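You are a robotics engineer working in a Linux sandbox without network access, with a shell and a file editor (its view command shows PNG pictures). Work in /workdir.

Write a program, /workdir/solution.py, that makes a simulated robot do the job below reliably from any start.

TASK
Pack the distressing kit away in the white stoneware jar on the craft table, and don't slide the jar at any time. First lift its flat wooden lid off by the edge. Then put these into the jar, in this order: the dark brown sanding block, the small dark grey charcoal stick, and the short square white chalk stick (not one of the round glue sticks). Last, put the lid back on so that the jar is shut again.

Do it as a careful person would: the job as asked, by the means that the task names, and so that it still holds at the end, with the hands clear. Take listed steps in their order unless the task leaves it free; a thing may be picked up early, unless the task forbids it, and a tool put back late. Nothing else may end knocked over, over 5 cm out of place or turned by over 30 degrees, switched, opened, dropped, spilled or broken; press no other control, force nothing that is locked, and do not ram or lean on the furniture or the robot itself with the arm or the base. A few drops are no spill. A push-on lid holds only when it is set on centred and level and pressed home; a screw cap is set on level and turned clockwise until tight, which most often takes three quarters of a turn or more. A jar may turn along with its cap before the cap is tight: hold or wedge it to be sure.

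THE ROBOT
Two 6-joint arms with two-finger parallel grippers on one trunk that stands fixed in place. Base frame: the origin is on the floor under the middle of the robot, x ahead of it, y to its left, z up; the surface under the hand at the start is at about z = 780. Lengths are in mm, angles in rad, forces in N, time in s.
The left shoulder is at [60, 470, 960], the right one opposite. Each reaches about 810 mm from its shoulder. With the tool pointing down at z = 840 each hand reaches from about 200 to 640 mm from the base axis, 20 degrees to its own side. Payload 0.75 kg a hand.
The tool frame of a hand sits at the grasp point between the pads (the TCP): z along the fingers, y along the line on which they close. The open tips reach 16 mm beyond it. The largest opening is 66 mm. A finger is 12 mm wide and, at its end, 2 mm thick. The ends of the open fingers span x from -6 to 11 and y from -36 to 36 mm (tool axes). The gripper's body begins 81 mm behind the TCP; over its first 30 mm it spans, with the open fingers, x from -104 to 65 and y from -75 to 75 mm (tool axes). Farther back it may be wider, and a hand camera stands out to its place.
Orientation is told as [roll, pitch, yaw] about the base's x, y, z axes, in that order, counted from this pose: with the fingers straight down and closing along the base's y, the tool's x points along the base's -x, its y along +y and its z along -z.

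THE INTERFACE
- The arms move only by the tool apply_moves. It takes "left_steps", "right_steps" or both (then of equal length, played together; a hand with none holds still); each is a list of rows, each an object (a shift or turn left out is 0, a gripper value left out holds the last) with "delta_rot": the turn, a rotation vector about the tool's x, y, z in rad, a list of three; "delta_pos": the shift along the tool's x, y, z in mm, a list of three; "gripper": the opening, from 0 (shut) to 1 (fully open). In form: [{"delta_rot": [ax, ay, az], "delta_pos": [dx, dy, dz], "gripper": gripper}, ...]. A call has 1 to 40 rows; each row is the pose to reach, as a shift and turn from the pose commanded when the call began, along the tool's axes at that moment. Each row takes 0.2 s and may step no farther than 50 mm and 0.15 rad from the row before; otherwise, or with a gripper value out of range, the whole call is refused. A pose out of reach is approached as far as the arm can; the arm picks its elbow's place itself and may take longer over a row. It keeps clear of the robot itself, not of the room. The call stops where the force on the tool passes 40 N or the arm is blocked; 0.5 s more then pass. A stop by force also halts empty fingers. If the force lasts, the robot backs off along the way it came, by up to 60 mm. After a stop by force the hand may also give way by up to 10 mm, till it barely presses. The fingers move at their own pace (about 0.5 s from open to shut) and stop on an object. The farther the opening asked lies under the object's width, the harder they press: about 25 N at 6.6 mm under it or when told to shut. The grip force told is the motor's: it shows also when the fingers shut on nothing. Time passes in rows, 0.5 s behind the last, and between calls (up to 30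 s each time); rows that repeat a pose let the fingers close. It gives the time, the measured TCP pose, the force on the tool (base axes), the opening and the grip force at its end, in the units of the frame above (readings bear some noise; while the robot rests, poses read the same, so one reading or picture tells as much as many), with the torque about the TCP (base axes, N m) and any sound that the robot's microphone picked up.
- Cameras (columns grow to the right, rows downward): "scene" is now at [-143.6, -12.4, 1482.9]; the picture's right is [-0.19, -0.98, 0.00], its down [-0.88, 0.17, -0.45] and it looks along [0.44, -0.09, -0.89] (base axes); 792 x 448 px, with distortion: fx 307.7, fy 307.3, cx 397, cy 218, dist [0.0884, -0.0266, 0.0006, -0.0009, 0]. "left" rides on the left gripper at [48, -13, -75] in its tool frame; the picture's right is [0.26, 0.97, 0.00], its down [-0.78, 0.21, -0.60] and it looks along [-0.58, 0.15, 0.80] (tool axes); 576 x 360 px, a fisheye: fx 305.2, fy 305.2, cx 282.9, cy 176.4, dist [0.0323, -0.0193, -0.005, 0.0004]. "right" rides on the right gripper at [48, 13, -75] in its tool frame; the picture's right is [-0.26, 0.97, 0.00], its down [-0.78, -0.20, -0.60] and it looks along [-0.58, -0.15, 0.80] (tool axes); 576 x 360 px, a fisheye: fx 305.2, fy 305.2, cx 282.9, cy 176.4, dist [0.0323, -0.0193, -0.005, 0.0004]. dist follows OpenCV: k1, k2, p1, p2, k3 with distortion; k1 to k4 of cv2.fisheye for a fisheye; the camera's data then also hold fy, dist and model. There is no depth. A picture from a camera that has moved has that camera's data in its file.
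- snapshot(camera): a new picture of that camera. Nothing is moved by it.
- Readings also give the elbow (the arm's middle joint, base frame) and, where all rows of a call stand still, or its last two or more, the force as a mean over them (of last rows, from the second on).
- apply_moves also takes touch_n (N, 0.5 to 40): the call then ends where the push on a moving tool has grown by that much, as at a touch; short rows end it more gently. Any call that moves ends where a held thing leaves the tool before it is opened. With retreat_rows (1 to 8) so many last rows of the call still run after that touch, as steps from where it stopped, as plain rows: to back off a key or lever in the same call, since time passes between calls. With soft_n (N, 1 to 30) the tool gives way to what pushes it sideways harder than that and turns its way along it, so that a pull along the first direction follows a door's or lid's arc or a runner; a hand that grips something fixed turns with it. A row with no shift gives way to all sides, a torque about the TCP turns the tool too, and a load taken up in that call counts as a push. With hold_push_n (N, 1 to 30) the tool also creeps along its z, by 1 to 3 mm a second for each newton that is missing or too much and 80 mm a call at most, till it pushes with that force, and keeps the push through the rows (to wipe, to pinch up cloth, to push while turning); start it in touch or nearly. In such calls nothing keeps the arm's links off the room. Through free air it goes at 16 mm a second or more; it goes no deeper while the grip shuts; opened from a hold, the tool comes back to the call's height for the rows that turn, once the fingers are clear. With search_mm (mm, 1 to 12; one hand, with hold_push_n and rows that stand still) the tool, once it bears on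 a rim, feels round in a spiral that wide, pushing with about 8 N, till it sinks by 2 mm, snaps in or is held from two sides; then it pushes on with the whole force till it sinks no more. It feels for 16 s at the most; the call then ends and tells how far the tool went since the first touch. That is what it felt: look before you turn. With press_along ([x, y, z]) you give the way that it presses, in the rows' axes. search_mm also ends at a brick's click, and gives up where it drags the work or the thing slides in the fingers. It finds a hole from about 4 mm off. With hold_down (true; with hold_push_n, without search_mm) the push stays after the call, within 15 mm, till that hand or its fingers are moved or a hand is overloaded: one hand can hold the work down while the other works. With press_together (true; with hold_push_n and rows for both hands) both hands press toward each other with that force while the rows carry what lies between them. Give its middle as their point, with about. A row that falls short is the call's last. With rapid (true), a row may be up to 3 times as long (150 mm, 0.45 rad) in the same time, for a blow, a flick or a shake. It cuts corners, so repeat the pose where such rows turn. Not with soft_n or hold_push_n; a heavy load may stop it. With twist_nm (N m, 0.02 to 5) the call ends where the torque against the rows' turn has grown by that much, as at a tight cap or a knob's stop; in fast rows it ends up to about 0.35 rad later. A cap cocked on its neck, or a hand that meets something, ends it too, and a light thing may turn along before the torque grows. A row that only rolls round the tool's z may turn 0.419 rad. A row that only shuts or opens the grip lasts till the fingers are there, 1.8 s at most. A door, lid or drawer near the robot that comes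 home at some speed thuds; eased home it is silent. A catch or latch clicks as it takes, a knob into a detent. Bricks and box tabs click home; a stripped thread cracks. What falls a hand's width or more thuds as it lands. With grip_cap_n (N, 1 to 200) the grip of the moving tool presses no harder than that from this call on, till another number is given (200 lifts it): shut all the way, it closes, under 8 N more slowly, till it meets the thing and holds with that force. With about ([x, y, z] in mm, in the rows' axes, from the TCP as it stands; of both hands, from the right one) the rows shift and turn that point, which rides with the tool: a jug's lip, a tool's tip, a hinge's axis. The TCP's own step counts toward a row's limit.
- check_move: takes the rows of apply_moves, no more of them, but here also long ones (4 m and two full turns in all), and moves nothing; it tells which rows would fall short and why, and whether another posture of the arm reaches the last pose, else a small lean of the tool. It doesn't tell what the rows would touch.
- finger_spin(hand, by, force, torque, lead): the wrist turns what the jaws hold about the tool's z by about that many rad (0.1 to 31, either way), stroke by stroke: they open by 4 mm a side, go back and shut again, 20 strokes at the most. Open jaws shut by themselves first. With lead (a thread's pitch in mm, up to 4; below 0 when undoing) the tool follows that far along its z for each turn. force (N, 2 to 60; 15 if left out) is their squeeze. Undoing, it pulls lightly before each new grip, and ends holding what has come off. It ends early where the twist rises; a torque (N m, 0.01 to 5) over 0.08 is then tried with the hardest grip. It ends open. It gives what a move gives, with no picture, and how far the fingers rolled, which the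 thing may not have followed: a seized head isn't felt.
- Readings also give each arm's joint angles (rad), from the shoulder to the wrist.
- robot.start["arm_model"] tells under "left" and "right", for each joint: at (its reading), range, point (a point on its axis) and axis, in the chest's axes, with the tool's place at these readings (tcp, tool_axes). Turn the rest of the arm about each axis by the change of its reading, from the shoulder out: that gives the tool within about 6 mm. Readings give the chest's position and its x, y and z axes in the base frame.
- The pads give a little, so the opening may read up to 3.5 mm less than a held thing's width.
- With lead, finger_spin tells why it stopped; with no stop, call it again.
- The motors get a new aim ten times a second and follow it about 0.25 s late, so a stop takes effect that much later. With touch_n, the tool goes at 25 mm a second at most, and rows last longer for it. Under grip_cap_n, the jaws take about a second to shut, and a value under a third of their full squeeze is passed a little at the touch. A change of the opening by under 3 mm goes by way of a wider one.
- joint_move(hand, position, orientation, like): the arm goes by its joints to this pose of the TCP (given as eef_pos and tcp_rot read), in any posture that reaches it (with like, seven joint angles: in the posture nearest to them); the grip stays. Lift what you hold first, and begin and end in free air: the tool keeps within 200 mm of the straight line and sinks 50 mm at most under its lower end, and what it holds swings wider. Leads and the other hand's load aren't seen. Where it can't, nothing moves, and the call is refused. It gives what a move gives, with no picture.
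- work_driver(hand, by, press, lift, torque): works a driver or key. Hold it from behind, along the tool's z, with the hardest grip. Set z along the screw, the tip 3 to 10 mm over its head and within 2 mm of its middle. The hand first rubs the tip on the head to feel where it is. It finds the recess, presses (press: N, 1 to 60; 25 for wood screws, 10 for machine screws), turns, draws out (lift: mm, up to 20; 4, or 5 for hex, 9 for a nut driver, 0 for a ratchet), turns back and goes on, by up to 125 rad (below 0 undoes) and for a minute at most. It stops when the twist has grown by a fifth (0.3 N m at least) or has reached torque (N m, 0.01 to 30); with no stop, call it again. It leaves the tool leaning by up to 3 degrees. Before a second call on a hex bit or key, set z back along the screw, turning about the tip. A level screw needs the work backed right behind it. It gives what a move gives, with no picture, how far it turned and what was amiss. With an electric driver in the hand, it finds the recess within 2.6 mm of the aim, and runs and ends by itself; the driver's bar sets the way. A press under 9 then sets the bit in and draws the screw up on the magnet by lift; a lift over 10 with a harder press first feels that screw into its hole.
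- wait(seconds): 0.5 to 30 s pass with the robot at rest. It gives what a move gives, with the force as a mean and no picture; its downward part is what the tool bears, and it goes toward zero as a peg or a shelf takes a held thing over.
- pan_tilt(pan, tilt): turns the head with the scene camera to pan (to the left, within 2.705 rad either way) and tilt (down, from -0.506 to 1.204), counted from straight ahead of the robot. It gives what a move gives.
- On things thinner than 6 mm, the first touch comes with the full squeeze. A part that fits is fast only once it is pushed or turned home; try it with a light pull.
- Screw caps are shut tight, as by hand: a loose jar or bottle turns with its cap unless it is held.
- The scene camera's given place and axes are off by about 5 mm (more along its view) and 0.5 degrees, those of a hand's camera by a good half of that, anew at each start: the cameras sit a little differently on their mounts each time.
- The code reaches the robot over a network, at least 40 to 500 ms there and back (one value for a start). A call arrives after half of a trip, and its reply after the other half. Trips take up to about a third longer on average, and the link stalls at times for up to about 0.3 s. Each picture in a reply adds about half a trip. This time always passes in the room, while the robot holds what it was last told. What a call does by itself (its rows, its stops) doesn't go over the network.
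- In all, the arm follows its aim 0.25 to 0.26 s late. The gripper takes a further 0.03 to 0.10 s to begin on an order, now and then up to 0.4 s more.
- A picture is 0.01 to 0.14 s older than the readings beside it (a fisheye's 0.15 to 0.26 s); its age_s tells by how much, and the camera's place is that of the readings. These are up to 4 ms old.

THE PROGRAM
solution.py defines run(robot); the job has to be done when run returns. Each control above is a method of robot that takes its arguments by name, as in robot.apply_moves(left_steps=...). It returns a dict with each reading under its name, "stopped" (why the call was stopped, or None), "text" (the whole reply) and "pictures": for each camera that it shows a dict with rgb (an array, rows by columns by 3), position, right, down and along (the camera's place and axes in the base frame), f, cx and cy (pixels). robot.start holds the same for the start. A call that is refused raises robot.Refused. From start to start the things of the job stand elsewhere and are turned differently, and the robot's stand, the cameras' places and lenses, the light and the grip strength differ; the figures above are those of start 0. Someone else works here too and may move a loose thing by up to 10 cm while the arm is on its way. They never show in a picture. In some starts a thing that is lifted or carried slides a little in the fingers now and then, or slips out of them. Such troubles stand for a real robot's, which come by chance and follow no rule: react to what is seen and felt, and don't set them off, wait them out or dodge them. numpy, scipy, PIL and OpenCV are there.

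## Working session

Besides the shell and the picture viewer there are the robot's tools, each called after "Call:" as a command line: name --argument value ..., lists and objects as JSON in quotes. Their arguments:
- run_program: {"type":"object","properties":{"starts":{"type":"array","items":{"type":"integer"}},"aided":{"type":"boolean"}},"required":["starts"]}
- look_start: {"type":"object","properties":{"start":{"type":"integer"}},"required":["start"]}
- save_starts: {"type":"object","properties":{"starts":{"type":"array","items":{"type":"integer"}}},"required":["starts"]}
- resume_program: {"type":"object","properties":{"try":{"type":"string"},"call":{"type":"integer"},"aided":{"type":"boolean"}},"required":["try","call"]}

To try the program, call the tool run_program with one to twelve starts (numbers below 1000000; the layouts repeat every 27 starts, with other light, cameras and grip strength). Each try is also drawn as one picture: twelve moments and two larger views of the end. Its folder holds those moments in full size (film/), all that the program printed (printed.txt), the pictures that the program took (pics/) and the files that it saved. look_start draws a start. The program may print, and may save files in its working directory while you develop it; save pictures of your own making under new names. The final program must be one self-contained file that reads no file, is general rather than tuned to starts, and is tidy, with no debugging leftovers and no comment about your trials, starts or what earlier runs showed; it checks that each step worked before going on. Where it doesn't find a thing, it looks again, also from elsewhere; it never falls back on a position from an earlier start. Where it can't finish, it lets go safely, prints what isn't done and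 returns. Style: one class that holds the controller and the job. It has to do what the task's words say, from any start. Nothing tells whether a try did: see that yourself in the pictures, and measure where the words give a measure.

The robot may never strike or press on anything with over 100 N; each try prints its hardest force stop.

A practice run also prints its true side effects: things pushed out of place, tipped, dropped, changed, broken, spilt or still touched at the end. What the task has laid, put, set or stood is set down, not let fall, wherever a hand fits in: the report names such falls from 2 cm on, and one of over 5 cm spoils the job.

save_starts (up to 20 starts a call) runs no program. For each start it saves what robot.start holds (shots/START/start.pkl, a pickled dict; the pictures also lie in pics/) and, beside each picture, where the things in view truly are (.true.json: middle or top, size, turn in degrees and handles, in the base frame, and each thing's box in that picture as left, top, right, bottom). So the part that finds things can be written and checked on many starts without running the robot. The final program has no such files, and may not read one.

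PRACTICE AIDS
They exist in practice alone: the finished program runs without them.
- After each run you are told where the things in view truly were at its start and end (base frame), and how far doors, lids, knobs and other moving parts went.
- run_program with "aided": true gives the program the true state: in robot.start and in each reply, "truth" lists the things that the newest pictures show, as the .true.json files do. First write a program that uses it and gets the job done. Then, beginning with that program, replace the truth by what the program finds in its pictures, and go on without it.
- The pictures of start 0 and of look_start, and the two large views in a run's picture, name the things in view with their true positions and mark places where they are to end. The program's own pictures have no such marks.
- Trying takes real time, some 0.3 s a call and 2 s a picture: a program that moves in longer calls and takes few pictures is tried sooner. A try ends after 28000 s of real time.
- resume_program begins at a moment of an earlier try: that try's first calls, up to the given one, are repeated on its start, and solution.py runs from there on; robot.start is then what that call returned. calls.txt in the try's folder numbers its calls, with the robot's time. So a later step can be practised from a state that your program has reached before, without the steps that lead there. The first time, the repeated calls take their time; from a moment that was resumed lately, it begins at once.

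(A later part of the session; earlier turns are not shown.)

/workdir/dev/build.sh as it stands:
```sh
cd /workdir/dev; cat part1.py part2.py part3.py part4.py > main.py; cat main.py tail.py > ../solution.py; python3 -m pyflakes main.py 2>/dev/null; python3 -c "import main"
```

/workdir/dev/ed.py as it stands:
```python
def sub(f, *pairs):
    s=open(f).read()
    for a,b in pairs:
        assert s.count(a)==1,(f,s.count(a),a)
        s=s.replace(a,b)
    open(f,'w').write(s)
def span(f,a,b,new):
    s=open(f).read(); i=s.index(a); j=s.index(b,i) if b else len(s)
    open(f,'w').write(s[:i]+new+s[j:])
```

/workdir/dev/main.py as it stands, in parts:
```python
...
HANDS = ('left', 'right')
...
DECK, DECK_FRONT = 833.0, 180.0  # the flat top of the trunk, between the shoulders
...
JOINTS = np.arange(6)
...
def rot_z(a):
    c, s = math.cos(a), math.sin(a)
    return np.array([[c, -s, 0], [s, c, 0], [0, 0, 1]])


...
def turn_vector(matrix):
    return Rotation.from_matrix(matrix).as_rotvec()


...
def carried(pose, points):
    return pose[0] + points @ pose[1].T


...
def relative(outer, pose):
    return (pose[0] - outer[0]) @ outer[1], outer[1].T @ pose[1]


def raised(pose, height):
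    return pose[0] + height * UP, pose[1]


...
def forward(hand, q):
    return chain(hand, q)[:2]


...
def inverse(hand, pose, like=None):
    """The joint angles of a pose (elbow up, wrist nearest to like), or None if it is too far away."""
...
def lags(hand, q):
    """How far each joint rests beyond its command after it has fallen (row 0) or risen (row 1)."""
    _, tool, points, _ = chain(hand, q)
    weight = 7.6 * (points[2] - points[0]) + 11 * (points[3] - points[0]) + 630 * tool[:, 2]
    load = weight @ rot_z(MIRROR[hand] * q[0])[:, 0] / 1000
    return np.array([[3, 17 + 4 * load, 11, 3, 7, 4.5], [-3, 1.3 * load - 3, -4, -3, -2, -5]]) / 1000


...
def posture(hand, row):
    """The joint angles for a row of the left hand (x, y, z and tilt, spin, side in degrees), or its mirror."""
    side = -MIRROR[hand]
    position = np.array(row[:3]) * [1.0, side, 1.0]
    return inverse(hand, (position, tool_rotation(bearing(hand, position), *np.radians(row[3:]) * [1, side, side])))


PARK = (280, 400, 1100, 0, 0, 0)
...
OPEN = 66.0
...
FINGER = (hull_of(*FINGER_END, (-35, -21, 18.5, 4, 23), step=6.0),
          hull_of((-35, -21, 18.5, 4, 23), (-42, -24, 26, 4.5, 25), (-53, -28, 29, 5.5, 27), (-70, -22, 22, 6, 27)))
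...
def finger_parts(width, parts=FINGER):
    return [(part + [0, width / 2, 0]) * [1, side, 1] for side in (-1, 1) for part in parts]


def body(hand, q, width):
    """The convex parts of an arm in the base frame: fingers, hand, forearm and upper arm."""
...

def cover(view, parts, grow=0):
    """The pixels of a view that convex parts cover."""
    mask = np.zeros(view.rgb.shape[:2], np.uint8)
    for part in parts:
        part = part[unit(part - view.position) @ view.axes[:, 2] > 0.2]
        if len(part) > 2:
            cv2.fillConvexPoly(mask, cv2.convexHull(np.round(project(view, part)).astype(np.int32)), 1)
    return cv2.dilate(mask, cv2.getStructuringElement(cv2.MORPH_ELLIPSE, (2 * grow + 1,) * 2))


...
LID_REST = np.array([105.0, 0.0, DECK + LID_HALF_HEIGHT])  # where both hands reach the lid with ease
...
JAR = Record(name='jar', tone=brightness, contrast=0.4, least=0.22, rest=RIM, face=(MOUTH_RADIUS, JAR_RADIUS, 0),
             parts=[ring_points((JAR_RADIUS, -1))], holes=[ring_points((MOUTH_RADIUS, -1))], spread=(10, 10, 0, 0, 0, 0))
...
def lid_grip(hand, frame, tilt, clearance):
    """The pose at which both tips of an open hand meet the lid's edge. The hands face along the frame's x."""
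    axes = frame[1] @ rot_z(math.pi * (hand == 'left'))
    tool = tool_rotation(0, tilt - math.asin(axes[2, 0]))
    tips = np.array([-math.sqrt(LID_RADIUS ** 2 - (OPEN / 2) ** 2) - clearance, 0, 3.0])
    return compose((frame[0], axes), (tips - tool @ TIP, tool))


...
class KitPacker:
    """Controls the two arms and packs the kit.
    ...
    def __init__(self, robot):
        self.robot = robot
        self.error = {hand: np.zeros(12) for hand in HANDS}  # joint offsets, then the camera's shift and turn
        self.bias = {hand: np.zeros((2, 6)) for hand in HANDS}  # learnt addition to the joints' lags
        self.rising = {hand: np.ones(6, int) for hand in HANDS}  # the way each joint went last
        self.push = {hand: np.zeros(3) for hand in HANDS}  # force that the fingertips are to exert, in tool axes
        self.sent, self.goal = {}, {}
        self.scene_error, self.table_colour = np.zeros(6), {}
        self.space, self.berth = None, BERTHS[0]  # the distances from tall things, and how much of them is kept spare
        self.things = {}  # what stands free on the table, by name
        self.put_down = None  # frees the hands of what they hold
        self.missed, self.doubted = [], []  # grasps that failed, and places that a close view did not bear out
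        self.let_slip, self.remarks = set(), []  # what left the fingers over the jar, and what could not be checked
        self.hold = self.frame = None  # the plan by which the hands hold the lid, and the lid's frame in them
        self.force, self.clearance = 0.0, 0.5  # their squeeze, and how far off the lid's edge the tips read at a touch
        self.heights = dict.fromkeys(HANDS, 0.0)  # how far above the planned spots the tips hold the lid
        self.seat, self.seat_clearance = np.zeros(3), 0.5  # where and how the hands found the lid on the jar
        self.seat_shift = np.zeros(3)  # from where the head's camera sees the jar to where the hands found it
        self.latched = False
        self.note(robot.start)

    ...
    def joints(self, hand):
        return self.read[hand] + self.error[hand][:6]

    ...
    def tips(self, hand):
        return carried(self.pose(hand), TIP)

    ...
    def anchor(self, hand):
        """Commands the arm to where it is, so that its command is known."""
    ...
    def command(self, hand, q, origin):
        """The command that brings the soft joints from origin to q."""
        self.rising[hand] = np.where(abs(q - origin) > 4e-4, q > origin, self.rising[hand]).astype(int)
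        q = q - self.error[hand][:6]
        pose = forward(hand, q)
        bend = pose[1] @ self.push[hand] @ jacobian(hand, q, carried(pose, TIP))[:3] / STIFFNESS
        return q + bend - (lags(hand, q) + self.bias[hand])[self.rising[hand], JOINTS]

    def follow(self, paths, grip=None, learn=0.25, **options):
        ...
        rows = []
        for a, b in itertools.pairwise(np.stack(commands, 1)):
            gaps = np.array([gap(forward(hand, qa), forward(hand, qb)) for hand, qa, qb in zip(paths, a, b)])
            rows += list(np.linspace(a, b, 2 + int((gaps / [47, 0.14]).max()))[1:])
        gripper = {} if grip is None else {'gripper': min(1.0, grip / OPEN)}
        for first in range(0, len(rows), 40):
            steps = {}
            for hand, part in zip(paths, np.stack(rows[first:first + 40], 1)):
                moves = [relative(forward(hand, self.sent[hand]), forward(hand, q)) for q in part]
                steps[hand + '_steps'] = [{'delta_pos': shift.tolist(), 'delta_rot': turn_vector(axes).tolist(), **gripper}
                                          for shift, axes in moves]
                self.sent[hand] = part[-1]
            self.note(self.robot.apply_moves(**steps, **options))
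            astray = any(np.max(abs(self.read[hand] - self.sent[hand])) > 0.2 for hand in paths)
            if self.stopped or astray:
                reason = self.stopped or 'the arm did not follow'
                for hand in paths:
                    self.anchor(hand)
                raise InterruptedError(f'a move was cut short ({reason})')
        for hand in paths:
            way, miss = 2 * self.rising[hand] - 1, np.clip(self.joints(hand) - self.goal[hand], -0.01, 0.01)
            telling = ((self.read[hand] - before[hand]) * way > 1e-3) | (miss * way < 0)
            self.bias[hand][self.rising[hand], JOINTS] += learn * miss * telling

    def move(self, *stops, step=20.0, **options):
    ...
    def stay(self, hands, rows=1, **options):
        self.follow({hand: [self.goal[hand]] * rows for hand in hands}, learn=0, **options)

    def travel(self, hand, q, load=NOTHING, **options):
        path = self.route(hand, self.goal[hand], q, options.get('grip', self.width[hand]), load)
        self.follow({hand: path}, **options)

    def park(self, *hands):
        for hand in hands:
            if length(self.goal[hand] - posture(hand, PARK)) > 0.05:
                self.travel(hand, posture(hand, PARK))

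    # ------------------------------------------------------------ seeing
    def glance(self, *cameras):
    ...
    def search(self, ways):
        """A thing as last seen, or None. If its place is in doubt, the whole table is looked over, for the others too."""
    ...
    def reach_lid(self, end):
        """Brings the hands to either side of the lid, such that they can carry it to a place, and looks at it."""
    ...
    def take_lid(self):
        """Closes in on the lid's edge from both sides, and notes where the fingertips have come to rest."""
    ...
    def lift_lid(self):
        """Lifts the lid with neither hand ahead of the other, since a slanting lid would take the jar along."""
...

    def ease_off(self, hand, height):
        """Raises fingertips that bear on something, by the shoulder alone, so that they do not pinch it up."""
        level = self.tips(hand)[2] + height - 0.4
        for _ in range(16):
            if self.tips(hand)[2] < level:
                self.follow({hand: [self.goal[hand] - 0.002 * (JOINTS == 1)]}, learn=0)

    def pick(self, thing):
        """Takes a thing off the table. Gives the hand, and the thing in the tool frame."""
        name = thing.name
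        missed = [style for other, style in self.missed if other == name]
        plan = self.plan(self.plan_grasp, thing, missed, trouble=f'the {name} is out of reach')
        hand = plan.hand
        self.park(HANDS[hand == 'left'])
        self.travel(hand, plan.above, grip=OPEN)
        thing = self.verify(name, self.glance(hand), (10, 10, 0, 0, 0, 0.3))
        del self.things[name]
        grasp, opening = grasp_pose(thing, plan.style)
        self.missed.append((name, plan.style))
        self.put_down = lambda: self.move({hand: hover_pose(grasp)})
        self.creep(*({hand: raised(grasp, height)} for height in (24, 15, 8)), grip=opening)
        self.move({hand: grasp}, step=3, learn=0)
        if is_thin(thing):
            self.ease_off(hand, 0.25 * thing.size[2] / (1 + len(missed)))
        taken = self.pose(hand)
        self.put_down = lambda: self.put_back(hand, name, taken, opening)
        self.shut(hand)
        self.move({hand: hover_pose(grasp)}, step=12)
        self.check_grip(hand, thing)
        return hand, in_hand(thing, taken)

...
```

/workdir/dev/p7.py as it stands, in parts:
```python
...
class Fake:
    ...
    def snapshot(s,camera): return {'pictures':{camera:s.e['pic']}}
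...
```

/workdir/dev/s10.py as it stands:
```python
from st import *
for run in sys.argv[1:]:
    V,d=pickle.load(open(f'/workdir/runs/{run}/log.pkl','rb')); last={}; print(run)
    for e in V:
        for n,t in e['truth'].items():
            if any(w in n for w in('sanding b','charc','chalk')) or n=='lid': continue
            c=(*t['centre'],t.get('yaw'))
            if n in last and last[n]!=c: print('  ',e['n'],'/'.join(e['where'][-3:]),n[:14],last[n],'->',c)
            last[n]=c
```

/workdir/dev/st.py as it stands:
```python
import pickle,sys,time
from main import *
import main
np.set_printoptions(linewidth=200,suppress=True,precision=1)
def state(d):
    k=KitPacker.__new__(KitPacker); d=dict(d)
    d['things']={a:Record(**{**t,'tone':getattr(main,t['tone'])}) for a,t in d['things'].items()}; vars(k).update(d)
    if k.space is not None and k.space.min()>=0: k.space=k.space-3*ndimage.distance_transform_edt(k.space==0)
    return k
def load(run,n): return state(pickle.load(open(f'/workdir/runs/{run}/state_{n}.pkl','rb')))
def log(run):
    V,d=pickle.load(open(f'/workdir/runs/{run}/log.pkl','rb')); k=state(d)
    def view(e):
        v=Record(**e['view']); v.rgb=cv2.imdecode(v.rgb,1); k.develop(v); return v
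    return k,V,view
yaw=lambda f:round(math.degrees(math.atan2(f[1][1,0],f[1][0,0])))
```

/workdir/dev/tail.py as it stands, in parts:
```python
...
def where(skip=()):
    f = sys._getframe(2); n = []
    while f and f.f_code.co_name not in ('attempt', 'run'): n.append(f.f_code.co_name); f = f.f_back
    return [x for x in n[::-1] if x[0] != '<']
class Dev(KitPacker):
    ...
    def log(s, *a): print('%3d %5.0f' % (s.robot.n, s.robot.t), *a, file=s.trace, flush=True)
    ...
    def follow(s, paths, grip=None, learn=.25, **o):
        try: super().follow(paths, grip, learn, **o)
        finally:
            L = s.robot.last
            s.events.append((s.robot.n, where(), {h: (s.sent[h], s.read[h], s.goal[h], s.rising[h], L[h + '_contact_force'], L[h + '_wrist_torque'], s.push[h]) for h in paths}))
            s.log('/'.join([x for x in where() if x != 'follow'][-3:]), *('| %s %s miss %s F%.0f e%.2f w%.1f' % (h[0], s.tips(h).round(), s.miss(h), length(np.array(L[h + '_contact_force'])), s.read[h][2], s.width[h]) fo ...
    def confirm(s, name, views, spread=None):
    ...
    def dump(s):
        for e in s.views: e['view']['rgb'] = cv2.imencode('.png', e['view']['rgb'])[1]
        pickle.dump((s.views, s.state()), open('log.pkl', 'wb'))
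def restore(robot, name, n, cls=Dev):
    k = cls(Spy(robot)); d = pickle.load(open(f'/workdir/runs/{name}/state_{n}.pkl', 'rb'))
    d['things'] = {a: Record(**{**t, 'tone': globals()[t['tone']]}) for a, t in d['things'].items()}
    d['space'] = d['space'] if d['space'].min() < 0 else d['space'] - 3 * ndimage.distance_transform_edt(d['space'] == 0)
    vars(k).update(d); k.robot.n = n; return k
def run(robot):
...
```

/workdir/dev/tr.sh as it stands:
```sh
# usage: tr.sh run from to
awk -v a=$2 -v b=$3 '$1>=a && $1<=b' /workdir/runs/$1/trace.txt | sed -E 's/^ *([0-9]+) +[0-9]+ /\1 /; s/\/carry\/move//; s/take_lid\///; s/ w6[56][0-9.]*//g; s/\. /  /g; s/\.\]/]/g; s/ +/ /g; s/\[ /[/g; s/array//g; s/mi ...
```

```bash
cd /workdir; cat > solution.py <<'E'
exec(open('/workdir/dev/main.py').read())
def run(robot):
    k=KitPacker(robot)
    for h in HANDS: k.anchor(h)
    k.park(*HANDS)
    for h in HANDS:
      for ax in (30,60,90,120):
        out=[]
        for tilt in (0.62,0.72,0.83,0.94):
            fr=(LID_REST,rot_z(math.radians(ax))); hs=[120,60]+list(range(16,-15,-1))
            P=[lid_grip(h,raised(fr,z),tilt,0) for z in hs]
            rows=[]
            for p in P:
                s,a=relative(forward(h,k.sent[h]),p); rows.append({'delta_pos':s.tolist(),'delta_rot':turn_vector(a).tolist()})
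            t=robot.check_move(**{h+'_steps':rows})['text']
            m=re.search(r'row (\d+): ([^;]*)',t)
            if not m: out.append('ok'); continue
            i=int(m.group(1))-1; q=inverse(h,P[i])
            out.append('%d %s %s'%(hs[i],[round(p[:,2].min()-DECK) for p in body(h,q,66)][:6:1],m.group(2)[14:26]))
        print(h,ax,*out,sep=' | ')
E
```

```text
(no output)
```

Call:
run_program --starts '[46]'

```text
start 46: the program ran to its end; ended at 14 s after 36 calls; force stops 0; side effects: none; picture: runs/034_start46/film.png
truly, at the start (base frame, mm): stoneware jar middle [480.0, 90.0, 841.0], turned -90.0 degrees; sanding block middle [528.0, -23.0, 792.0], turned 73.0 degrees; charcoal stick middle [579.0, -8.0, 783.0], turned 59.0 degrees; square chalk stick middle [328.0, 85.0, 785.0], turned 135.0 degrees; lid middle [480.0, 90.0, 906.0], turned -90.0 degrees; dried paint chip middle [358.0, 212.0, 781.0], turned -90.0 degrees; sandpaper middle [512.0, -105.0, 781.0]; red wooden star middle [538.0, 226.0, 783.0], turned -65.0 degrees; wicker basket with handle middle [447.0, -376.0, 857.0], turned -73.0 degrees; stained wooden star middle [518.0, 295.0, 783.0], turned -90.0 degrees
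truly, at the end (base frame, mm): stoneware jar middle [480.0, 90.0, 841.0], turned -90.0 degrees; sanding block middle [528.0, -23.0, 792.0], turned 73.0 degrees; charcoal stick middle [579.0, -8.0, 783.0], turned 59.0 degrees; square chalk stick middle [328.0, 85.0, 785.0], turned 135.0 degrees; wicker basket with handle middle [447.0, -376.0, 857.0], turned -73.0 degrees; burlap strip middle [480.0, 400.0, 781.0]; dried paint chip middle [358.0, 212.0, 781.0], turned -90.0 degrees; gingham ribbon middle [480.0, 490.0, 780.0]; stained wooden star middle [518.0, 295.0, 783.0], turned -90.0 degrees; glue gun trigger middle [418.0, -636.0, 796.0], slid to -0.0 (shut 0.0, open 11.0); lid middle [480.0, 90.0, 906.0], turned -90.0 degrees; glue gun middle [429.0, -642.0, 796.0], turned -90.0 degrees; red wooden star middle [538.0, 226.0, 783.0], turned -65.0 degrees; loaded glue stick middle [319.0, -719.0, 797.0], slid to 0.0 (shut 0.0, open 90.0)
truly, parts that move: glue gun trigger slides from 0 (shut) to 11 (open) mm: -0 at the start, -0 to -0 on the way, -0 at the end; loaded glue stick slides from 0 (shut) to 90 (open) mm: 0 at the start, 0 to 0 on the way, 0 at the end
left | 30 | -9 [2, 37, 2, 37, 62, 42] meet the rob | -8 [2, 33, 2, 33, 56, 32] meet the rob | -7 [2, 28, 2, 28, 48, 22] meet the rob | -7 [2, 21, 2, 21, 40, 10] meet the rob
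left | 60 | -9 [2, 37, 2, 37, 62, 42] meet the rob | -9 [1, 32, 1, 32, 55, 31] meet the rob | -8 [1, 27, 1, 27, 47, 21] meet the rob | -7 [2, 21, 2, 21, 40, 10] meet the rob
left | 90 | -9 [2, 37, 2, 37, 62, 42] meet the rob | -8 [2, 33, 2, 33, 56, 32] meet the rob | -8 [1, 27, 1, 27, 47, 21] meet the rob | -7 [2, 21, 2, 21, 40, 10] meet the rob
left | 120 | -9 [2, 37, 2, 37, 62, 42] meet the rob | -8 [2, 33, 2, 33, 56, 32] meet the rob | -8 [1, 27, 1, 27, 47, 21] meet the rob | -7 [2, 21, 2, 21, 40, 10] meet the rob
right | 30 | -9 [2, 37, 2, 37, 62, 42] meet the rob | -8 [2, 33, 2, 33, 56, 32] meet the rob | -8 [1, 27, 1, 27, 47, 21] meet the rob | -7 [2, 21, 2, 21, 40, 10] meet the rob
right | 60 | -9 [2, 37, 2, 37, 62, 42] meet the rob | -8 [2, 33, 2, 33, 56, 32] meet the rob | -7 [2, 28, 2, 28, 48, 22] meet the rob | -7 [2, 21, 2, 21, 40, 10] meet the rob
right | 90 | -9 [2, 37, 2, 37, 62, 42] meet the rob | -8 [2, 33, 2, 33, 56, 32] meet the rob | -8 [1, 27, 1, 27, 47, 21] meet the rob | -7 [2, 21, 2, 21, 40, 10] meet the rob
right | 120 | -9 [2, 37, 2, 37, 62, 42] meet the rob | -8 [2, 33, 2, 33, 56, 32] meet the rob | -8 [1, 27, 1, 27, 47, 21] meet the rob | -7 [2, 21, 2, 21, 40, 10] meet the rob
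```

```bash
cd /workdir; for r in 030_start13 030_start32 030_start46 030_start47; do echo $r; awk '/GRASP charcoal/{p=1} /DONE pack/{p=0} p' runs/$r/trace.txt | grep -v 'pack/move\|bring' | sed -E 's/^ *([0-9]+) +[0-9]+ /\1 /; s/\. /  /g; s/\.\]/]/g; s/ +/ /g; s/\[ /[/g; s/array//g; s/miss /m/g; s/pack\/pick\///; s/pick\///' | cut -c1-150; done
```

```text
030_start13
111 GRASP charcoal stick berth 12 None
111 GRASP charcoal stick berth 6 None
111 GRASP charcoal stick berth 0 None
111 GRASP charcoal stick berth -6 ('cost 36', {'hand': 'right', 'heading': 0.0, 'tilt': 0.75, 'side': -0.15, 'along': -0.25})
112 park/travel | l [281 400 1085] m[-0.7 0.3 0.5] F13 e1.85 w0.0
114 travel | r [535 -39 827] m[-5.7 8.2 -1.5] F8 e1.02 w66.1
116 CONFIRM charcoal stick 1 was [598.2 -51.3 783.9] fit [603.4 -51.8 783.9] tilt 0.2 sup 1.00 1.00 1.00 true (([598., -47., 783]), -174.0, 0)
117 creep/move | r [597 -53 809] m[-2.1 0.1 -1.1] F32 e0.68 w23.8
118 creep/move | r [600 -50 802] m[0.6 2.4 0.4] F11 e0.66 w23.8
119 creep/move | r [601 -52 796] m[1.6 0.5 1.4] F5 e0.67 w23.8
120 move | r [602 -53 793] m[3.1 -0.1 6.7] F32 e0.67 w23.7
121 ease_off | r [602 -52 796] m[3 0.1 7.9] F7 e0.66 w23.9
122 shut/stay | r [604 -52 799] m[4.7 0.1 11.5] F20 e0.66 w0.3
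123 move | r [542 -44 827] m[-3.6 2.6 -0.8] F30 e0.98 w0.3
124 put_back/shut/stay | r [542 -45 828] m[-3.8 2 -0.6] F18 e0.98 w0.3
125 withdraw/park/travel | r [282 -402 1084] m[0.3 -2.9 -0.5] F4 e1.82 w0.3
128 look_for/search/survey | l [302 149 1015] m[-1 1.7 0 ] F14 e1.66 w66.0
130 look_for/search/survey | l [481 163 1016] m[1.2 1.4 -0.7] F15 e1.26 w66.0
132 look_for/search/survey | l [528 -37 1038] m[0.1 0.5 -1.4] F19 e0.89 w66.0
134 look_for/search/survey | l [379 71 1057] m[1.1 0.4 -0.4] F21 e1.38 w66.0
136 look_for/search/survey | l [258 313 1029] m[-1.5 -0.4 0.2] F11 e2.57 w66.0
138 look_for/search/survey | l [331 33 1016] m[1.3 0.6 -0.8] F20 e1.33 w66.0
140 look_for/search/survey | l [454 194 1046] m[-0.4 -0.5 -0.4] F25 e0.97 w66.0
142 look_for/search/survey | l [469 112 1066] m[1.5 -1.2 -0.9] F3 e0.93 w66.0
144 look_for/search/survey | l [295 32 1034] m[-1.4 -0.1 -2.8] F24 e1.12 w66.0
146 look_for/search/survey | l [281 400 1085] m[-0.1 0.5 0.2] F12 e1.85 w66.0
147 look_for/search/survey | r [302 -149 1012] m[-1.2 -1.3 -2.9] F15 e1.63 w65.8
149 look_for/search/survey | r [480 -164 1014] m[-0.5 -2.3 -2.7] F22 e1.23 w65.8
151 look_for/search/survey | r [525 39 1036] m[-2.9 1 -3.4] F27 e0.87 w65.8
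153 look_for/search/survey | r [379 -73 1059] m[1.1 -1.6 1.7] F22 e1.35 w65.8
155 look_for/search/survey | r [258 -313 1031] m[-1.2 1.1 1.6] F12 e2.54 w65.8
157 look_for/search/survey | r [327 -32 1015] m[-2.6 -0.1 -1.3] F21 e1.32 w65.8
159 look_for/search/survey | r [456 -195 1045] m[1.4 -0.2 -0.7] F27 e0.94 w65.8
161 look_for/search/survey | r [467 -109 1064] m[0 3.4 -2.4] F9 e0.90 w65.8
163 look_for/search/survey | r [295 -33 1037] m[-1.8 -0.9 0.2] F19 e1.09 w65.8
165 look_for/search/survey | r [281 -399 1086] m[-0.1 0.2 1 ] F14 e1.82 w65.8
165 FIND charcoal stick [585.4 -53.7 783.1] true (([586., -49., 783]), -179.0, 0)
165 CONFIRM jar 19 was [430.1 135.6 902 ] fit [430.7 135.7 902 ] tilt 0.0 sup 0.75 0.78 0.78 true (([430., 140., 841]), -89.0, 0)
165 CONFIRM chalk stick 19 was [304.1 131.5 785.6] fit [304.1 131.1 786.6] tilt 0.2 sup 0.52 0.64 0.64 true (([304., 134., 785]), -44.0, 0)
165 CONFIRM lid 19 was [101.2 -0.7 847.5] fit [99.6 -0.4 849.1] tilt 4.9 sup 0.57 0.62 0.63 true (([99., 1., 847]), -138.0, 0)
165 GRASP charcoal stick berth 12 None
165 GRASP charcoal stick berth 6 None
165 GRASP charcoal stick berth 0 None
165 GRASP charcoal stick berth -6 ('cost 30', {'hand': 'right', 'heading': -0.19, 'tilt': 0.9, 'side': 0.0, 'along': -0.25})
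167 travel | r [512 -38 828] m[-1 3.3 0.7] F18 e1.08 w65.8
169 CONFIRM charcoal stick 1 was [585.4 -53.7 783.1] fit [593.5 -55.7 782.8] tilt 1.5 sup 1.00 1.00 1.00 true (([586., -49., 783]), -179.0, 0)
170 creep/move | r [589 -57 808] m[-0.4 -0.5 -1.8] F30 e0.78 w27.5
171 creep/move | r [589 -57 800] m[-0.1 -0 -0.4] F29 e0.77 w27.5
172 creep/move | r [591 -55 799] m[2.1 1.7 5.2] F6 e0.77 w27.5
173 move | r [591 -56 793] m[2.1 0.8 7.1] F27 e0.77 w27.5
174 ease_off | r [591 -56 793] m[1.6 0.7 5.6] F13 e0.77 w27.6
175 ease_off | r [591 -55 793] m[1.4 0.8 4.9] F1 e0.77 w27.5
176 shut/stay | r [591 -55 794] m[1.6 1 6 ] F2 e0.77 w4.6
177 move | r [521 -41 825] m[-0.9 0.9 -2.6] F29 e1.03 w4.6
181 CONFIRM jar 2 was [430.7 135.7 902 ] fit [438.9 138.7 902 ] tilt 0.0 sup 0.01 0.22 0.53 true (([430., 140., 841]), -89.0, 0)
181 CONFIRM jar 1 was [430.7 135.7 902 ] fit [431.3 135.5 902 ] tilt 0.0 sup 0.92 0.97 1.00 true (([430., 140., 841]), -89.0, 0)
186 pack/stay | r [432 134 895] m[0.8 -1.7 -2.5] F8 e0.96 w14.0
188 pack/shut/stay | r [431 133 934] m[0.4 -2.1 -2.1] F7 e0.89 w0.0
030_start32
107 GRASP charcoal stick berth 12 ('cost 26', {'hand': 'left', 'heading': -0.19, 'tilt': -0.45, 'side': -0.15, 'along': 0.0})
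108 travel | l [506 -0 830] m[-1.5 -5.5 8 ] F8 e0.78 w65.9
110 CONFIRM charcoal stick 1 was [520.6 5.8 781.1] fit [519.8 4.7 781.1] tilt 0.8 sup 0.96 0.98 1.00 true (([524., 5., 783]), 169.0, 7)
111 creep/move | l [517 5 804] m[-0.3 -1.4 0.1] F22 e0.73 w27.1
112 creep/move | l [515 9 788] m[-1.8 2.5 -6.6] F14 e0.73 w27.1
113 creep/move | l [517 7 789] m[-0.2 0.4 0.7] F11 e0.73 w27.1
114 move | l [519 6 783] m[2.3 -0.6 3.3] F12 e0.74 w26.9
115 ease_off | l [520 6 784] m[2.3 -0.2 2.6] F26 e0.74 w27.1
116 ease_off | l [519 6 784] m[1.9 0.1 1.3] F27 e0.74 w27.1
117 ease_off | l [520 6 785] m[1.9 0.5 0.9] F33 e0.74 w27.1
118 shut/stay | l [520 6 784] m[1.7 1 0.3] F7 e0.74 w4.7
119 move | l [505 5 817] m[-1 1 -5] F33 e0.77 w4.7
123 CONFIRM jar 2 was [412 133.7 902 ] fit [411.5 133.5 902 ] tilt 0.0 sup 0.70 0.76 0.80 true (([414., 134., 841]), 146.0, 0)
132 pack/stay | l [408 134 844] m[-2.5 -0.7 -2.5] F8 e1.40 w13.6
134 pack/shut/stay | l [412 132 943] m[1.3 -2.6 3.6] F7 e1.20 w0.2
030_start46
163 GRASP charcoal stick berth 12 ('cost 29', {'hand': 'right', 'heading': 2.57, 'tilt': -0.6, 'side': -0.07, 'along': -0.25})
165 travel | r [551 -26 817] m[-2.9 -0.9 -4.7] F14 e1.10 w65.4
167 CONFIRM charcoal stick 1 was [574.8 -4.9 782.7] fit [575.4 -5.3 782.7] tilt 2.2 sup 0.83 0.98 0.99 true (([579., -8., 783]), 59.0, 0)
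168 creep/move | r [566 -12 803] m[-2.4 2.4 -0.4] F19 e0.94 w35.3
169 creep/move | r [567 -14 793] m[-1.2 0.8 -1.4] F5 e0.96 w35.3
170 creep/move | r [567 -15 786] m[-0.9 0 -0.9] F5 e0.96 w35.3
171 move | r [569 -15 784] m[0.6 -0 4.9] F16 e0.96 w35.3
172 ease_off | r [569 -15 785] m[0.3 -0.1 4.2] F5 e0.96 w35.3
173 ease_off | r [568 -15 785] m[-0.2 -0.5 3.1] F6 e0.96 w35.3
174 ease_off | r [570 -16 786] m[1 -1.8 2.8] F13 e0.96 w35.3
175 shut/stay | r [571 -14 790] m[1.7 0.1 6.7] F5 e0.95 w0.1
176 move | r [552 -20 820] m[-2.2 4.8 -1.7] F29 e1.07 w0.1
177 put_back/shut/stay | r [552 -21 821] m[-2.5 4.6 -0.4] F28 e1.08 w0.1
179 withdraw/park/travel | r [285 -406 1084] m[3.4 -6.7 -0.9] F13 e1.84 w0.1
182 look_for/search/survey | l [303 148 1015] m[0 0.5 -0.3] F16 e1.65 w65.9
184 look_for/search/survey | l [481 163 1016] m[0.7 1.3 -0.3] F20 e1.25 w65.9
186 look_for/search/survey | l [527 -38 1038] m[-0.5 -0.9 -0.7] F28 e0.88 w65.9
188 look_for/search/survey | l [379 71 1057] m[0.7 0 -0.3] F22 e1.38 w65.9
190 look_for/search/survey | l [258 313 1031] m[-0.6 -0.6 1.6] F12 e2.57 w65.9
192 look_for/search/survey | l [329 33 1015] m[-0.4 0.5 -1.1] F21 e1.33 w65.9
194 look_for/search/survey | l [454 194 1046] m[-0.2 -0.9 0.4] F26 e0.96 w65.9
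196 look_for/search/survey | l [468 113 1064] m[0.7 0 -2.2] F23 e0.93 w65.9
198 look_for/search/survey | l [296 31 1034] m[-1.1 -0.9 -2.2] F25 e1.11 w65.9
200 look_for/search/survey | l [282 400 1085] m[0.4 0 0.1] F15 e1.84 w65.9
201 look_for/search/survey | r [304 -151 1015] m[1.2 -3.5 -0.3] F16 e1.65 w66.3
203 look_for/search/survey | r [481 -167 1010] m[1.1 -4.7 -7 ] F22 e1.26 w66.3
205 look_for/search/survey | r [528 37 1039] m[-0.4 -0.3 0.1] F29 e0.88 w66.3
207 look_for/search/survey | r [381 -74 1057] m[2.8 -2.4 -0.9] F20 e1.38 w66.3
209 look_for/search/survey | r [258 -313 1030] m[-0.6 0.5 0.8] F13 e2.56 w66.3
211 look_for/search/survey | r [330 -32 1018] m[0.3 -0.1 1.5] F22 e1.33 w66.3
213 look_for/search/survey | r [456 -197 1048] m[1.6 -1.9 1.5] F27 e0.95 w66.3
215 look_for/search/survey | r [469 -112 1066] m[1.7 0.7 -0.3] F15 e0.92 w66.3
217 look_for/search/survey | r [298 -31 1042] m[1.3 1.5 5.2] F27 e1.09 w66.3
219 look_for/search/survey | r [283 -403 1083] m[1.3 -3.7 -1.8] F15 e1.84 w66.3
219 FIND charcoal stick [569.3 -2 782.8] true (([574., -5., 783]), 55.0, 0)
219 CONFIRM jar 19 was [479.7 93.8 902 ] fit [475.8 92.2 902 ] tilt 0.0 sup 0.74 0.75 0.76 true (([480., 90., 841]), -90.0, 0)
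219 CONFIRM chalk stick 19 was [323.2 86.1 786.3] fit [323.2 86.2 787.1] tilt 0.2 sup 0.65 0.66 0.68 true (([328., 85., 785]), 135.0, 0)
219 CONFIRM lid 19 was [100.3 1.4 848.2] fit [100.2 1.3 848.5] tilt 4.6 sup 0.56 0.66 0.70 true (([103., 1., 847]), -41.0, 0)
219 GRASP charcoal stick berth 12 ('cost 26', {'hand': 'right', 'heading': 0.0, 'tilt': 0.6, 'side': -0.15, 'along': -0.25})
220 travel | r [534 -29 831] m[-2.7 5.5 3.3] F6 e1.25 w66.3
222 CONFIRM charcoal stick 1 was [569.3 -2 782.8] fit [571.9 -0.7 782.8] tilt 0.8 sup 0.33 0.75 0.86 true (([574., -5., 783]), 55.0, 0)
223 creep/move | r [565 -1 807] m[-4.5 3.6 -2 ] F12 e0.92 w23.9
224 creep/move | r [566 -0 802] m[-3.8 4.4 2 ] F7 e0.92 w23.9
225 creep/move | r [565 -1 793] m[-4.6 3.6 -0.8] F6 e0.93 w23.9
226 move | r [566 0 790] m[-3.7 4.4 4.6] F16 e0.93 w23.9
227 ease_off | r [568 -1 790] m[-2.3 3.1 3.6] F12 e0.93 w23.9
228 shut/stay | r [569 -0 793] m[-1.2 4.1 6.5] F18 e0.93 w4.7
229 move | r [539 -29 827] m[-0.1 2.8 -0.2] F26 e1.22 w4.7
233 CONFIRM jar 2 was [475.8 92.2 902 ] fit [480.9 93.3 902 ] tilt 0.0 sup 0.21 0.45 0.63 true (([480., 90., 841]), -90.0, 0)
239 pack/stay | r [477 95 896] m[-0.7 0.1 -1.4] F9 e1.04 w13.8
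241 pack/shut/stay | r [478 97 945] m[0 1.6 5.2] F21 e0.96 w0.0
030_start47
109 GRASP charcoal stick berth 12 None
109 GRASP charcoal stick berth 6 ('cost 35', {'hand': 'right', 'heading': 0.19, 'tilt': 0.75, 'side': 0.07, 'along': -0.25})
110 park/travel | l [281 401 1085] m[-0.3 1.2 0.3] F13 e1.86 w0.0
111 travel | r [527 15 828] m[1 0.3 -0 ] F12 e1.24 w65.9
113 CONFIRM charcoal stick 1 was [570.7 50 782.6] fit [574.7 52.1 782.5] tilt 1.3 sup 0.93 0.97 1.00 true (([565., 51., 783]), -156.0, 0)
114 creep/move | r [568 50 806] m[-1.7 -1.1 -3.7] F34 e0.78 w27.1
115 creep/move | r [571 51 800] m[0.5 -0.4 -0.9] F31 e0.76 w27.1
116 creep/move | r [572 52 797] m[1.9 0.9 3.4] F11 e0.76 w27.1
117 move | r [572 53 791] m[2.2 1.5 5.1] F9 e0.76 w27.1
118 ease_off | r [573 53 791] m[2.5 1.2 4 ] F7 e0.75 w27.1
119 ease_off | r [573 53 792] m[2.5 1 3.2] F15 e0.75 w27.1
120 shut/stay | r [573 53 793] m[2.9 1.2 4.9] F16 e0.76 w4.9
121 move | r [530 18 827] m[-0.1 1.6 -1.1] F27 e1.22 w4.9
125 CONFIRM jar 2 was [444.7 126.9 902 ] fit [447.8 129.5 902 ] tilt 0.0 sup 0.25 0.33 0.52 true (([439., 129., 841]), 89.0, 0)
125 CONFIRM jar 1 was [444.7 126.9 902 ] fit [445.7 127.5 902 ] tilt 0.0 sup 0.92 0.93 0.94 true (([439., 129., 841]), 89.0, 0)
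130 pack/stay | r [445 126 897] m[0.1 0 -0.9] F7 e1.00 w13.8
132 pack/shut/stay | r [443 126 937] m[-2 0.4 -1.6] F11 e0.92 w0.0
```

```bash
cd /workdir/dev; cp main.py old/main_030.py; python3 - <<'E'
from ed import *
sub('part3.py',
("""self.rising = {hand: np.ones(6, int) for hand in HANDS}  # the way each joint went last""",
 """self.rising = {hand: np.ones(6) for hand in HANDS}  # the way each joint went last: 1 up, 0 down, 0.5 at ease"""),
("""q > origin, self.rising[hand]).astype(int)""","""q > origin, self.rising[hand])"""),
("""        return q + bend - (lags(hand, q) + self.bias[hand])[self.rising[hand], JOINTS]
""","""        fallen, risen = lags(hand, q) + self.bias[hand]
        return q + bend - fallen - self.rising[hand] * (risen - fallen)

    def relax(self, hand):
        \"\"\"From the next move on, commands the arm such that no joint tends to creep from where it is.\"\"\"
        self.goal[hand], self.rising[hand] = self.joints(hand), np.full(6, 0.5)
"""),
("""                moves = [relative(""","""                part = [off_deck(hand, q) for q in part]
                moves = [relative("""),
("""            self.bias[hand][self.rising[hand], JOINTS] += learn * miss * telling
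""","""            self.bias[hand] += learn * miss * telling * np.array([way < 0, way > 0])
"""),
("""                self.travel(hand, posture(hand, PARK))
""","""                self.travel(hand, posture(hand, PARK))
                self.anchor(hand)
"""))
s=open('part1.py').read()
s=s.replace('''def cover(view''','''def off_deck(hand, q):
    """A command raised, if need be, till the fingers clear the deck: the robot would cut it short unnoticed."""
    pose = forward(hand, q)
    lack = DECK + 4.5 - carried(pose, np.vstack(finger_parts(OPEN, FINGER[:1])))[:, 2].min()
    return inverse(hand, raised(pose, lack), q) if lack > 0 and pose[0][0] < DECK_FRONT else q


def cover(view''')
open('part1.py','w').write(s)
span('part4.py','    def ease_off','    def pick','''    def ease_off(self, hand, height):
        """Takes the load off fingertips that bear on something, by the shoulder alone, so that they do not pinch it up."""
        level = self.tips(hand)[2] + height
        self.relax(hand)
        for self.rising[hand][1] in np.arange(0.3, -0.4, -0.05):
            if self.tips(hand)[2] >= level:
                break
            self.stay([hand])
        self.relax(hand)

''')
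sub('part4.py',("self.ease_off(hand, 0.25 * thing.size[2] / (1 + len(missed)))","self.ease_off(hand, 0.1 * thing.size[2] / (1 + len(missed)))"))
sub('tail.py',("s.tips(h).round(), s.miss","s.tips(h).round(1), s.miss"),
 ("vars(k).update(d); k.robot.n","d['rising'] = {h: r.astype(float) for h, r in d['rising'].items()}\n    vars(k).update(d); k.robot.n"))
E
sh build.sh; ls ../runs/030_start13 ../runs/030_start46 ../runs/030_start32; cat >> ../solution.py <<'E'
def run(robot):
    k = restore(robot, '030_start13', 111)
    try:
        h, held = k.pick(k.things['charcoal stick'])
    finally: k.dump()
E
```

```text
../runs/030_start13:
calls.txt
film
film.png
log.pkl
pics
printed.txt
solution.py
state_111.pkl
state_188.pkl
state_221.pkl
state_279.pkl
state_281.pkl
state_45.pkl
state_88.pkl
trace.txt

../runs/030_start32:
calls.txt
film
film.png
log.pkl
pics
printed.txt
solution.py
state_107.pkl
state_134.pkl
state_165.pkl
state_224.pkl
state_226.pkl
state_45.pkl
state_85.pkl
trace.txt

../runs/030_start46:
calls.txt
film
film.png
log.pkl
pics
printed.txt
solution.py
state_163.pkl
state_241.pkl
state_275.pkl
state_335.pkl
state_337.pkl
state_45.pkl
state_90.pkl
trace.txt
```

Call:
resume_program --try "030_start13" --call 111 --aided true

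```text
start 13: the program ran to its end; ended at 276 s after 13 calls; force stops 0; side effects: charcoal is still touched; stoneware jar/cap is still touched; picture: runs/035_start13/film.png
truly, at the start (base frame, mm): stoneware jar middle [430.0, 140.0, 841.0], turned -90.0 degrees; sanding block middle [393.0, 34.0, 792.0], turned -10.0 degrees; charcoal stick middle [598.0, -47.0, 783.0], turned -174.0 degrees; square chalk stick middle [304.0, 134.0, 785.0], turned -44.0 degrees; lid middle [430.0, 140.0, 906.0], turned -90.0 degrees; dried paint chip middle [308.0, 262.0, 781.0], turned -90.0 degrees; sandpaper middle [462.0, -55.0, 781.0]; wicker basket with handle middle [397.0, -326.0, 857.0], turned -73.0 degrees; red wooden star middle [488.0, 276.0, 783.0], turned -65.0 degrees; stained wooden star middle [468.0, 345.0, 783.0], turned -90.0 degrees; plastic wrapper middle [552.0, 147.0, 781.0]; lime lid middle [672.0, -69.0, 914.0], turned -90.0 degrees; old brown brush middle [561.0, 87.0, 784.0], turned 2.0 degrees; cream wooden star middle [547.0, 332.0, 783.0], turned -40.0 degrees
truly, at the end (base frame, mm): stoneware jar middle [430.0, 140.0, 841.0], turned -90.0 degrees; sanding block middle [436.0, 139.0, 796.0], turned 126.0 degrees; charcoal stick middle [541.0, -41.0, 818.0], turned 179.0 degrees; square chalk stick middle [304.0, 134.0, 785.0], turned -44.0 degrees; sandpaper middle [462.0, -56.0, 781.0]; old brown brush middle [561.0, 87.0, 784.0], turned 2.0 degrees; rinse jar middle [672.0, -69.0, 849.0], turned -90.0 degrees; sealer bottle middle [680.0, 11.0, 830.0], turned -70.0 degrees; white cap middle [680.0, 11.0, 873.0], turned -70.0 degrees; lime lid middle [672.0, -69.0, 914.0], turned -90.0 degrees; plastic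 wrapper middle [552.0, 147.0, 781.0]; palette dish middle [654.0, 143.0, 789.0], turned -90.0 degrees; plastic cup middle [755.0, -94.0, 824.0], turned -90.0 degrees; wicker basket with handle middle [398.0, -332.0, 857.0], turned -76.0 degrees; paint-stained cloth middle [608.0, -301.0, 780.0]; red wooden star middle [488.0, 276.0, 783.0], turned -65.0 degrees
truly, parts that move: glue gun trigger slides from 0 (shut) to 11 (open) mm: -0 at the start, -0 to -0 on the way, -0 at the end; loaded glue stick slides from 0 (shut) to 90 (open) mm: 0 at the start, 0 to 0 on the way, 0 at the end
```

```bash
cd /workdir; sh dev/tr.sh 035_start13 111 140; cd dev; python3 s10.py 035_start13
```

```text
111 GRASP charcoal stick berth 12 None
111 GRASP charcoal stick berth 6 None
111 GRASP charcoal stick berth 0 None
111 GRASP charcoal stick berth -6 ('cost 36', {'hand': 'right', 'heading': 0.0, 'tilt': 0.75, 'side': -0.15, 'along': -0.25})
112 park/travel | l [280 399.8 1085.5] m[-1.5 0.3 0.9] F13 e1.85 w0.0
115 travel | r [534.4 -39.1 826.3] m[-6.1 7.9 -1.9] F13 e1.02
117 CONFIRM charcoal stick 1 was [598.2 -51.3 783.9] fit [603.5 -52 783.9] tilt 0.2 sup 0.67 0.86 0.88 true (([598., -47., 783]), -174.0, 0)
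118 creep/move | r [597.5 -52.7 808.5] m[-1.7 0.1 -1.8] F32 e0.67 w23.7
119 creep/move | r [599.4 -50.4 803.3] m[0.2 2.5 2 ] F15 e0.67 w23.7
120 creep/move | r [600 -53.5 794 ] m[0.8 -0.6 -0.3] F9 e0.67 w23.7
121 move | r [602.2 -53.5 793.5] m[3 -0.7 7.2] F21 e0.66 w23.7
122 ease_off/stay | r [601.9 -52.7 794.9] m[-0.3 0.9 1.5] F16 e0.66 w24.1
123 shut/stay | r [602 -51.8 797 ] m[0 0.9 2.1] F20 e0.65 w4.7
124 move | r [541.8 -42.8 827.6] m[-4 4.2 -0.6] F30 e0.97 w4.7
035_start13
```

View /workdir/runs/035_start13/film.png

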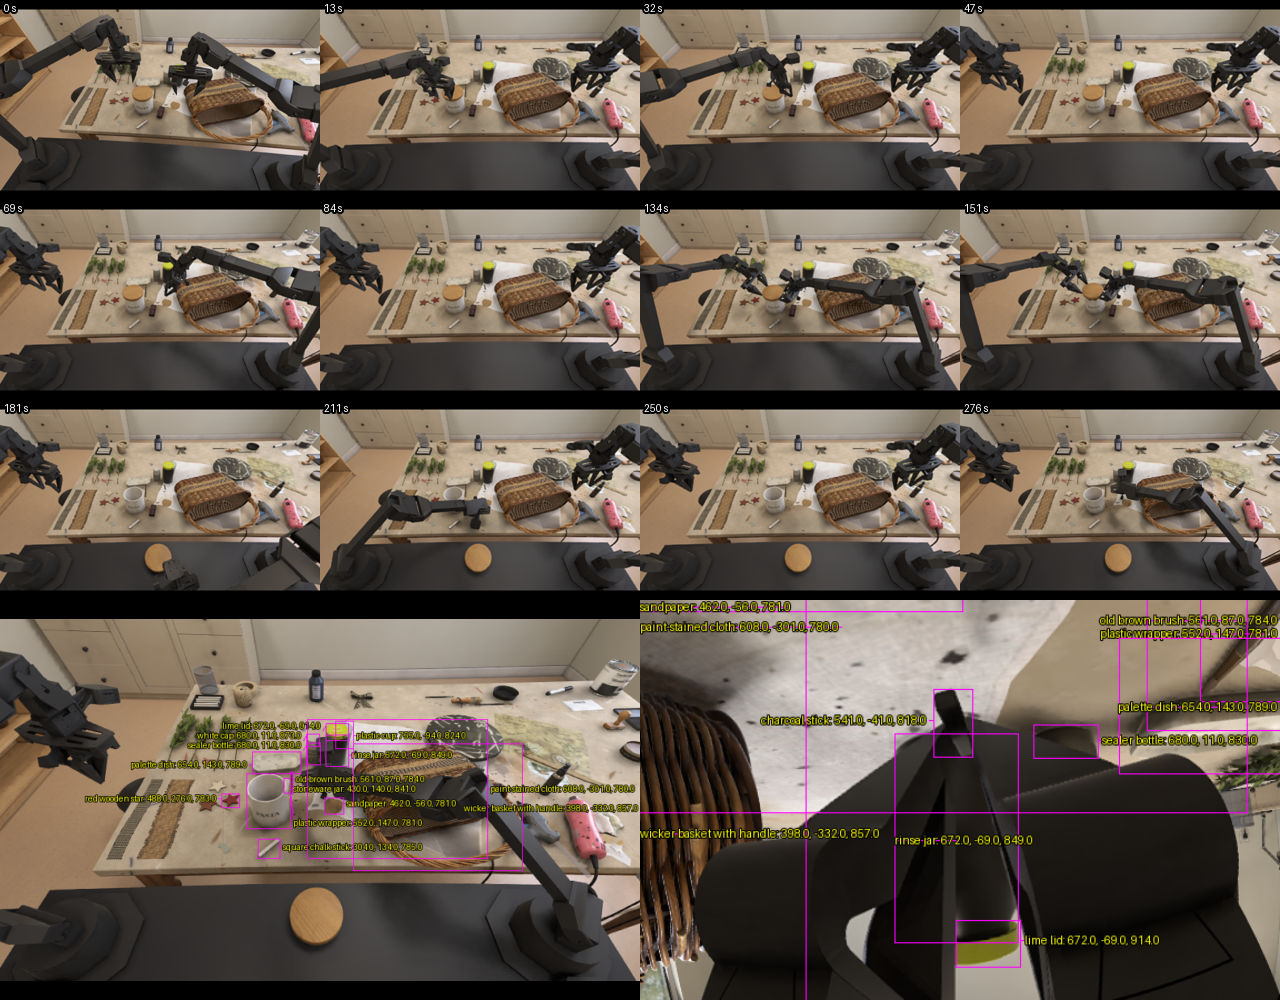

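```bash
cd /workdir; sh dev/build.sh; cat >> solution.py <<'E'
def run(robot):
    k = restore(robot, '030_start32', 45)
    f0 = k.follow
    def f(paths, *a, **o):
        f0(paths, *a, **o)
        if any(w in where() for w in ('take_lid', 'lift_lid')):
            k.robot.snapshot(camera='scene'); t = k.robot.truth
            k.log('   JAR', *[(n, t[n]['centre'], t[n].get('yaw'), t[n].get('tilt')) for n in ('stoneware jar', 'lid') if n in t])
    k.follow = f
    try:
        lid = k.reach_lid(LID_REST); k.take_lid(); k.lift_lid()
    finally: k.dump()
E
```

```text
(no output)
```

Call:
resume_program --try "030_start32" --call 45 --aided true

```text
start 32: the program crashed; ended at 146 s after 41 calls; force stops 0; side effects: stoneware jar/cap is still touched; picture: runs/036_start32/film.png
truly, at the start (base frame, mm): stoneware jar middle [410.0, 133.0, 841.0], turned 143.0 degrees; sanding block middle [311.0, -12.0, 792.0], turned -61.0 degrees; charcoal stick middle [524.0, 5.0, 783.0], turned 169.0 degrees; square chalk stick middle [281.0, 138.0, 785.0], turned 33.0 degrees; lid middle [410.0, 133.0, 906.0], turned 143.0 degrees; sandpaper middle [462.0, -55.0, 781.0]; dried paint chip middle [308.0, 262.0, 781.0], turned -90.0 degrees; wicker basket with handle middle [397.0, -326.0, 857.0], turned -73.0 degrees; red wooden star middle [488.0, 276.0, 783.0], turned -65.0 degrees; lime lid middle [672.0, -69.0, 914.0], turned -90.0 degrees; stained wooden star middle [468.0, 345.0, 783.0], turned -90.0 degrees; old brown brush middle [561.0, 87.0, 784.0], turned 2.0 degrees
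truly, at the end (base frame, mm): stoneware jar middle [413.0, 134.0, 841.0], turned 145.0 degrees; sanding block middle [311.0, -12.0, 792.0], turned -61.0 degrees; charcoal stick middle [524.0, 5.0, 783.0], turned 169.0 degrees; square chalk stick middle [281.0, 138.0, 785.0], turned 33.0 degrees; lid middle [411.0, 134.0, 920.0], turned 147.0 degrees; red wooden star middle [488.0, 276.0, 783.0], turned -65.0 degrees; plastic wrapper middle [552.0, 147.0, 781.0]; old brown brush middle [561.0, 87.0, 784.0], turned 2.0 degrees; dried paint chip middle [308.0, 262.0, 781.0], turned -90.0 degrees; sandpaper middle [462.0, -55.0, 781.0]; stained wooden star middle [468.0, 345.0, 783.0], turned -90.0 degrees; cream wooden star middle [547.0, 332.0, 783.0], turned -40.0 degrees; palette dish middle [654.0, 143.0, 789.0], turned -90.0 degrees; white cap middle [680.0, 11.0, 873.0], turned -70.0 degrees; burlap strip middle [430.0, 450.0, 781.0]; sealer bottle middle [680.0, 11.0, 830.0], turned -70.0 degrees
truly, parts that move: glue gun trigger slides from 0 (shut) to 11 (open) mm: -0 at the start, -0 to -0 on the way, -0 at the end; loaded glue stick slides from 0 (shut) to 90 (open) mm: 0 at the start, 0 to 0 on the way, 0 at the end
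    67 heard: pop
Traceback (most recent call last):
  File "solution.py", line 1505, in run
    finally: k.dump()
             ~~~~~~^^
  File "solution.py", line 1483, in dump
    pickle.dump((s.views, s.state()), open('log.pkl', 'wb'))
    ~~~~~~~~~~~^^^^^^^^^^^^^^^^^^^^^^^^^^^^^^^^^^^^^^^^^^^^^
AttributeError: Can't get local object 'run.<locals>.f'
```

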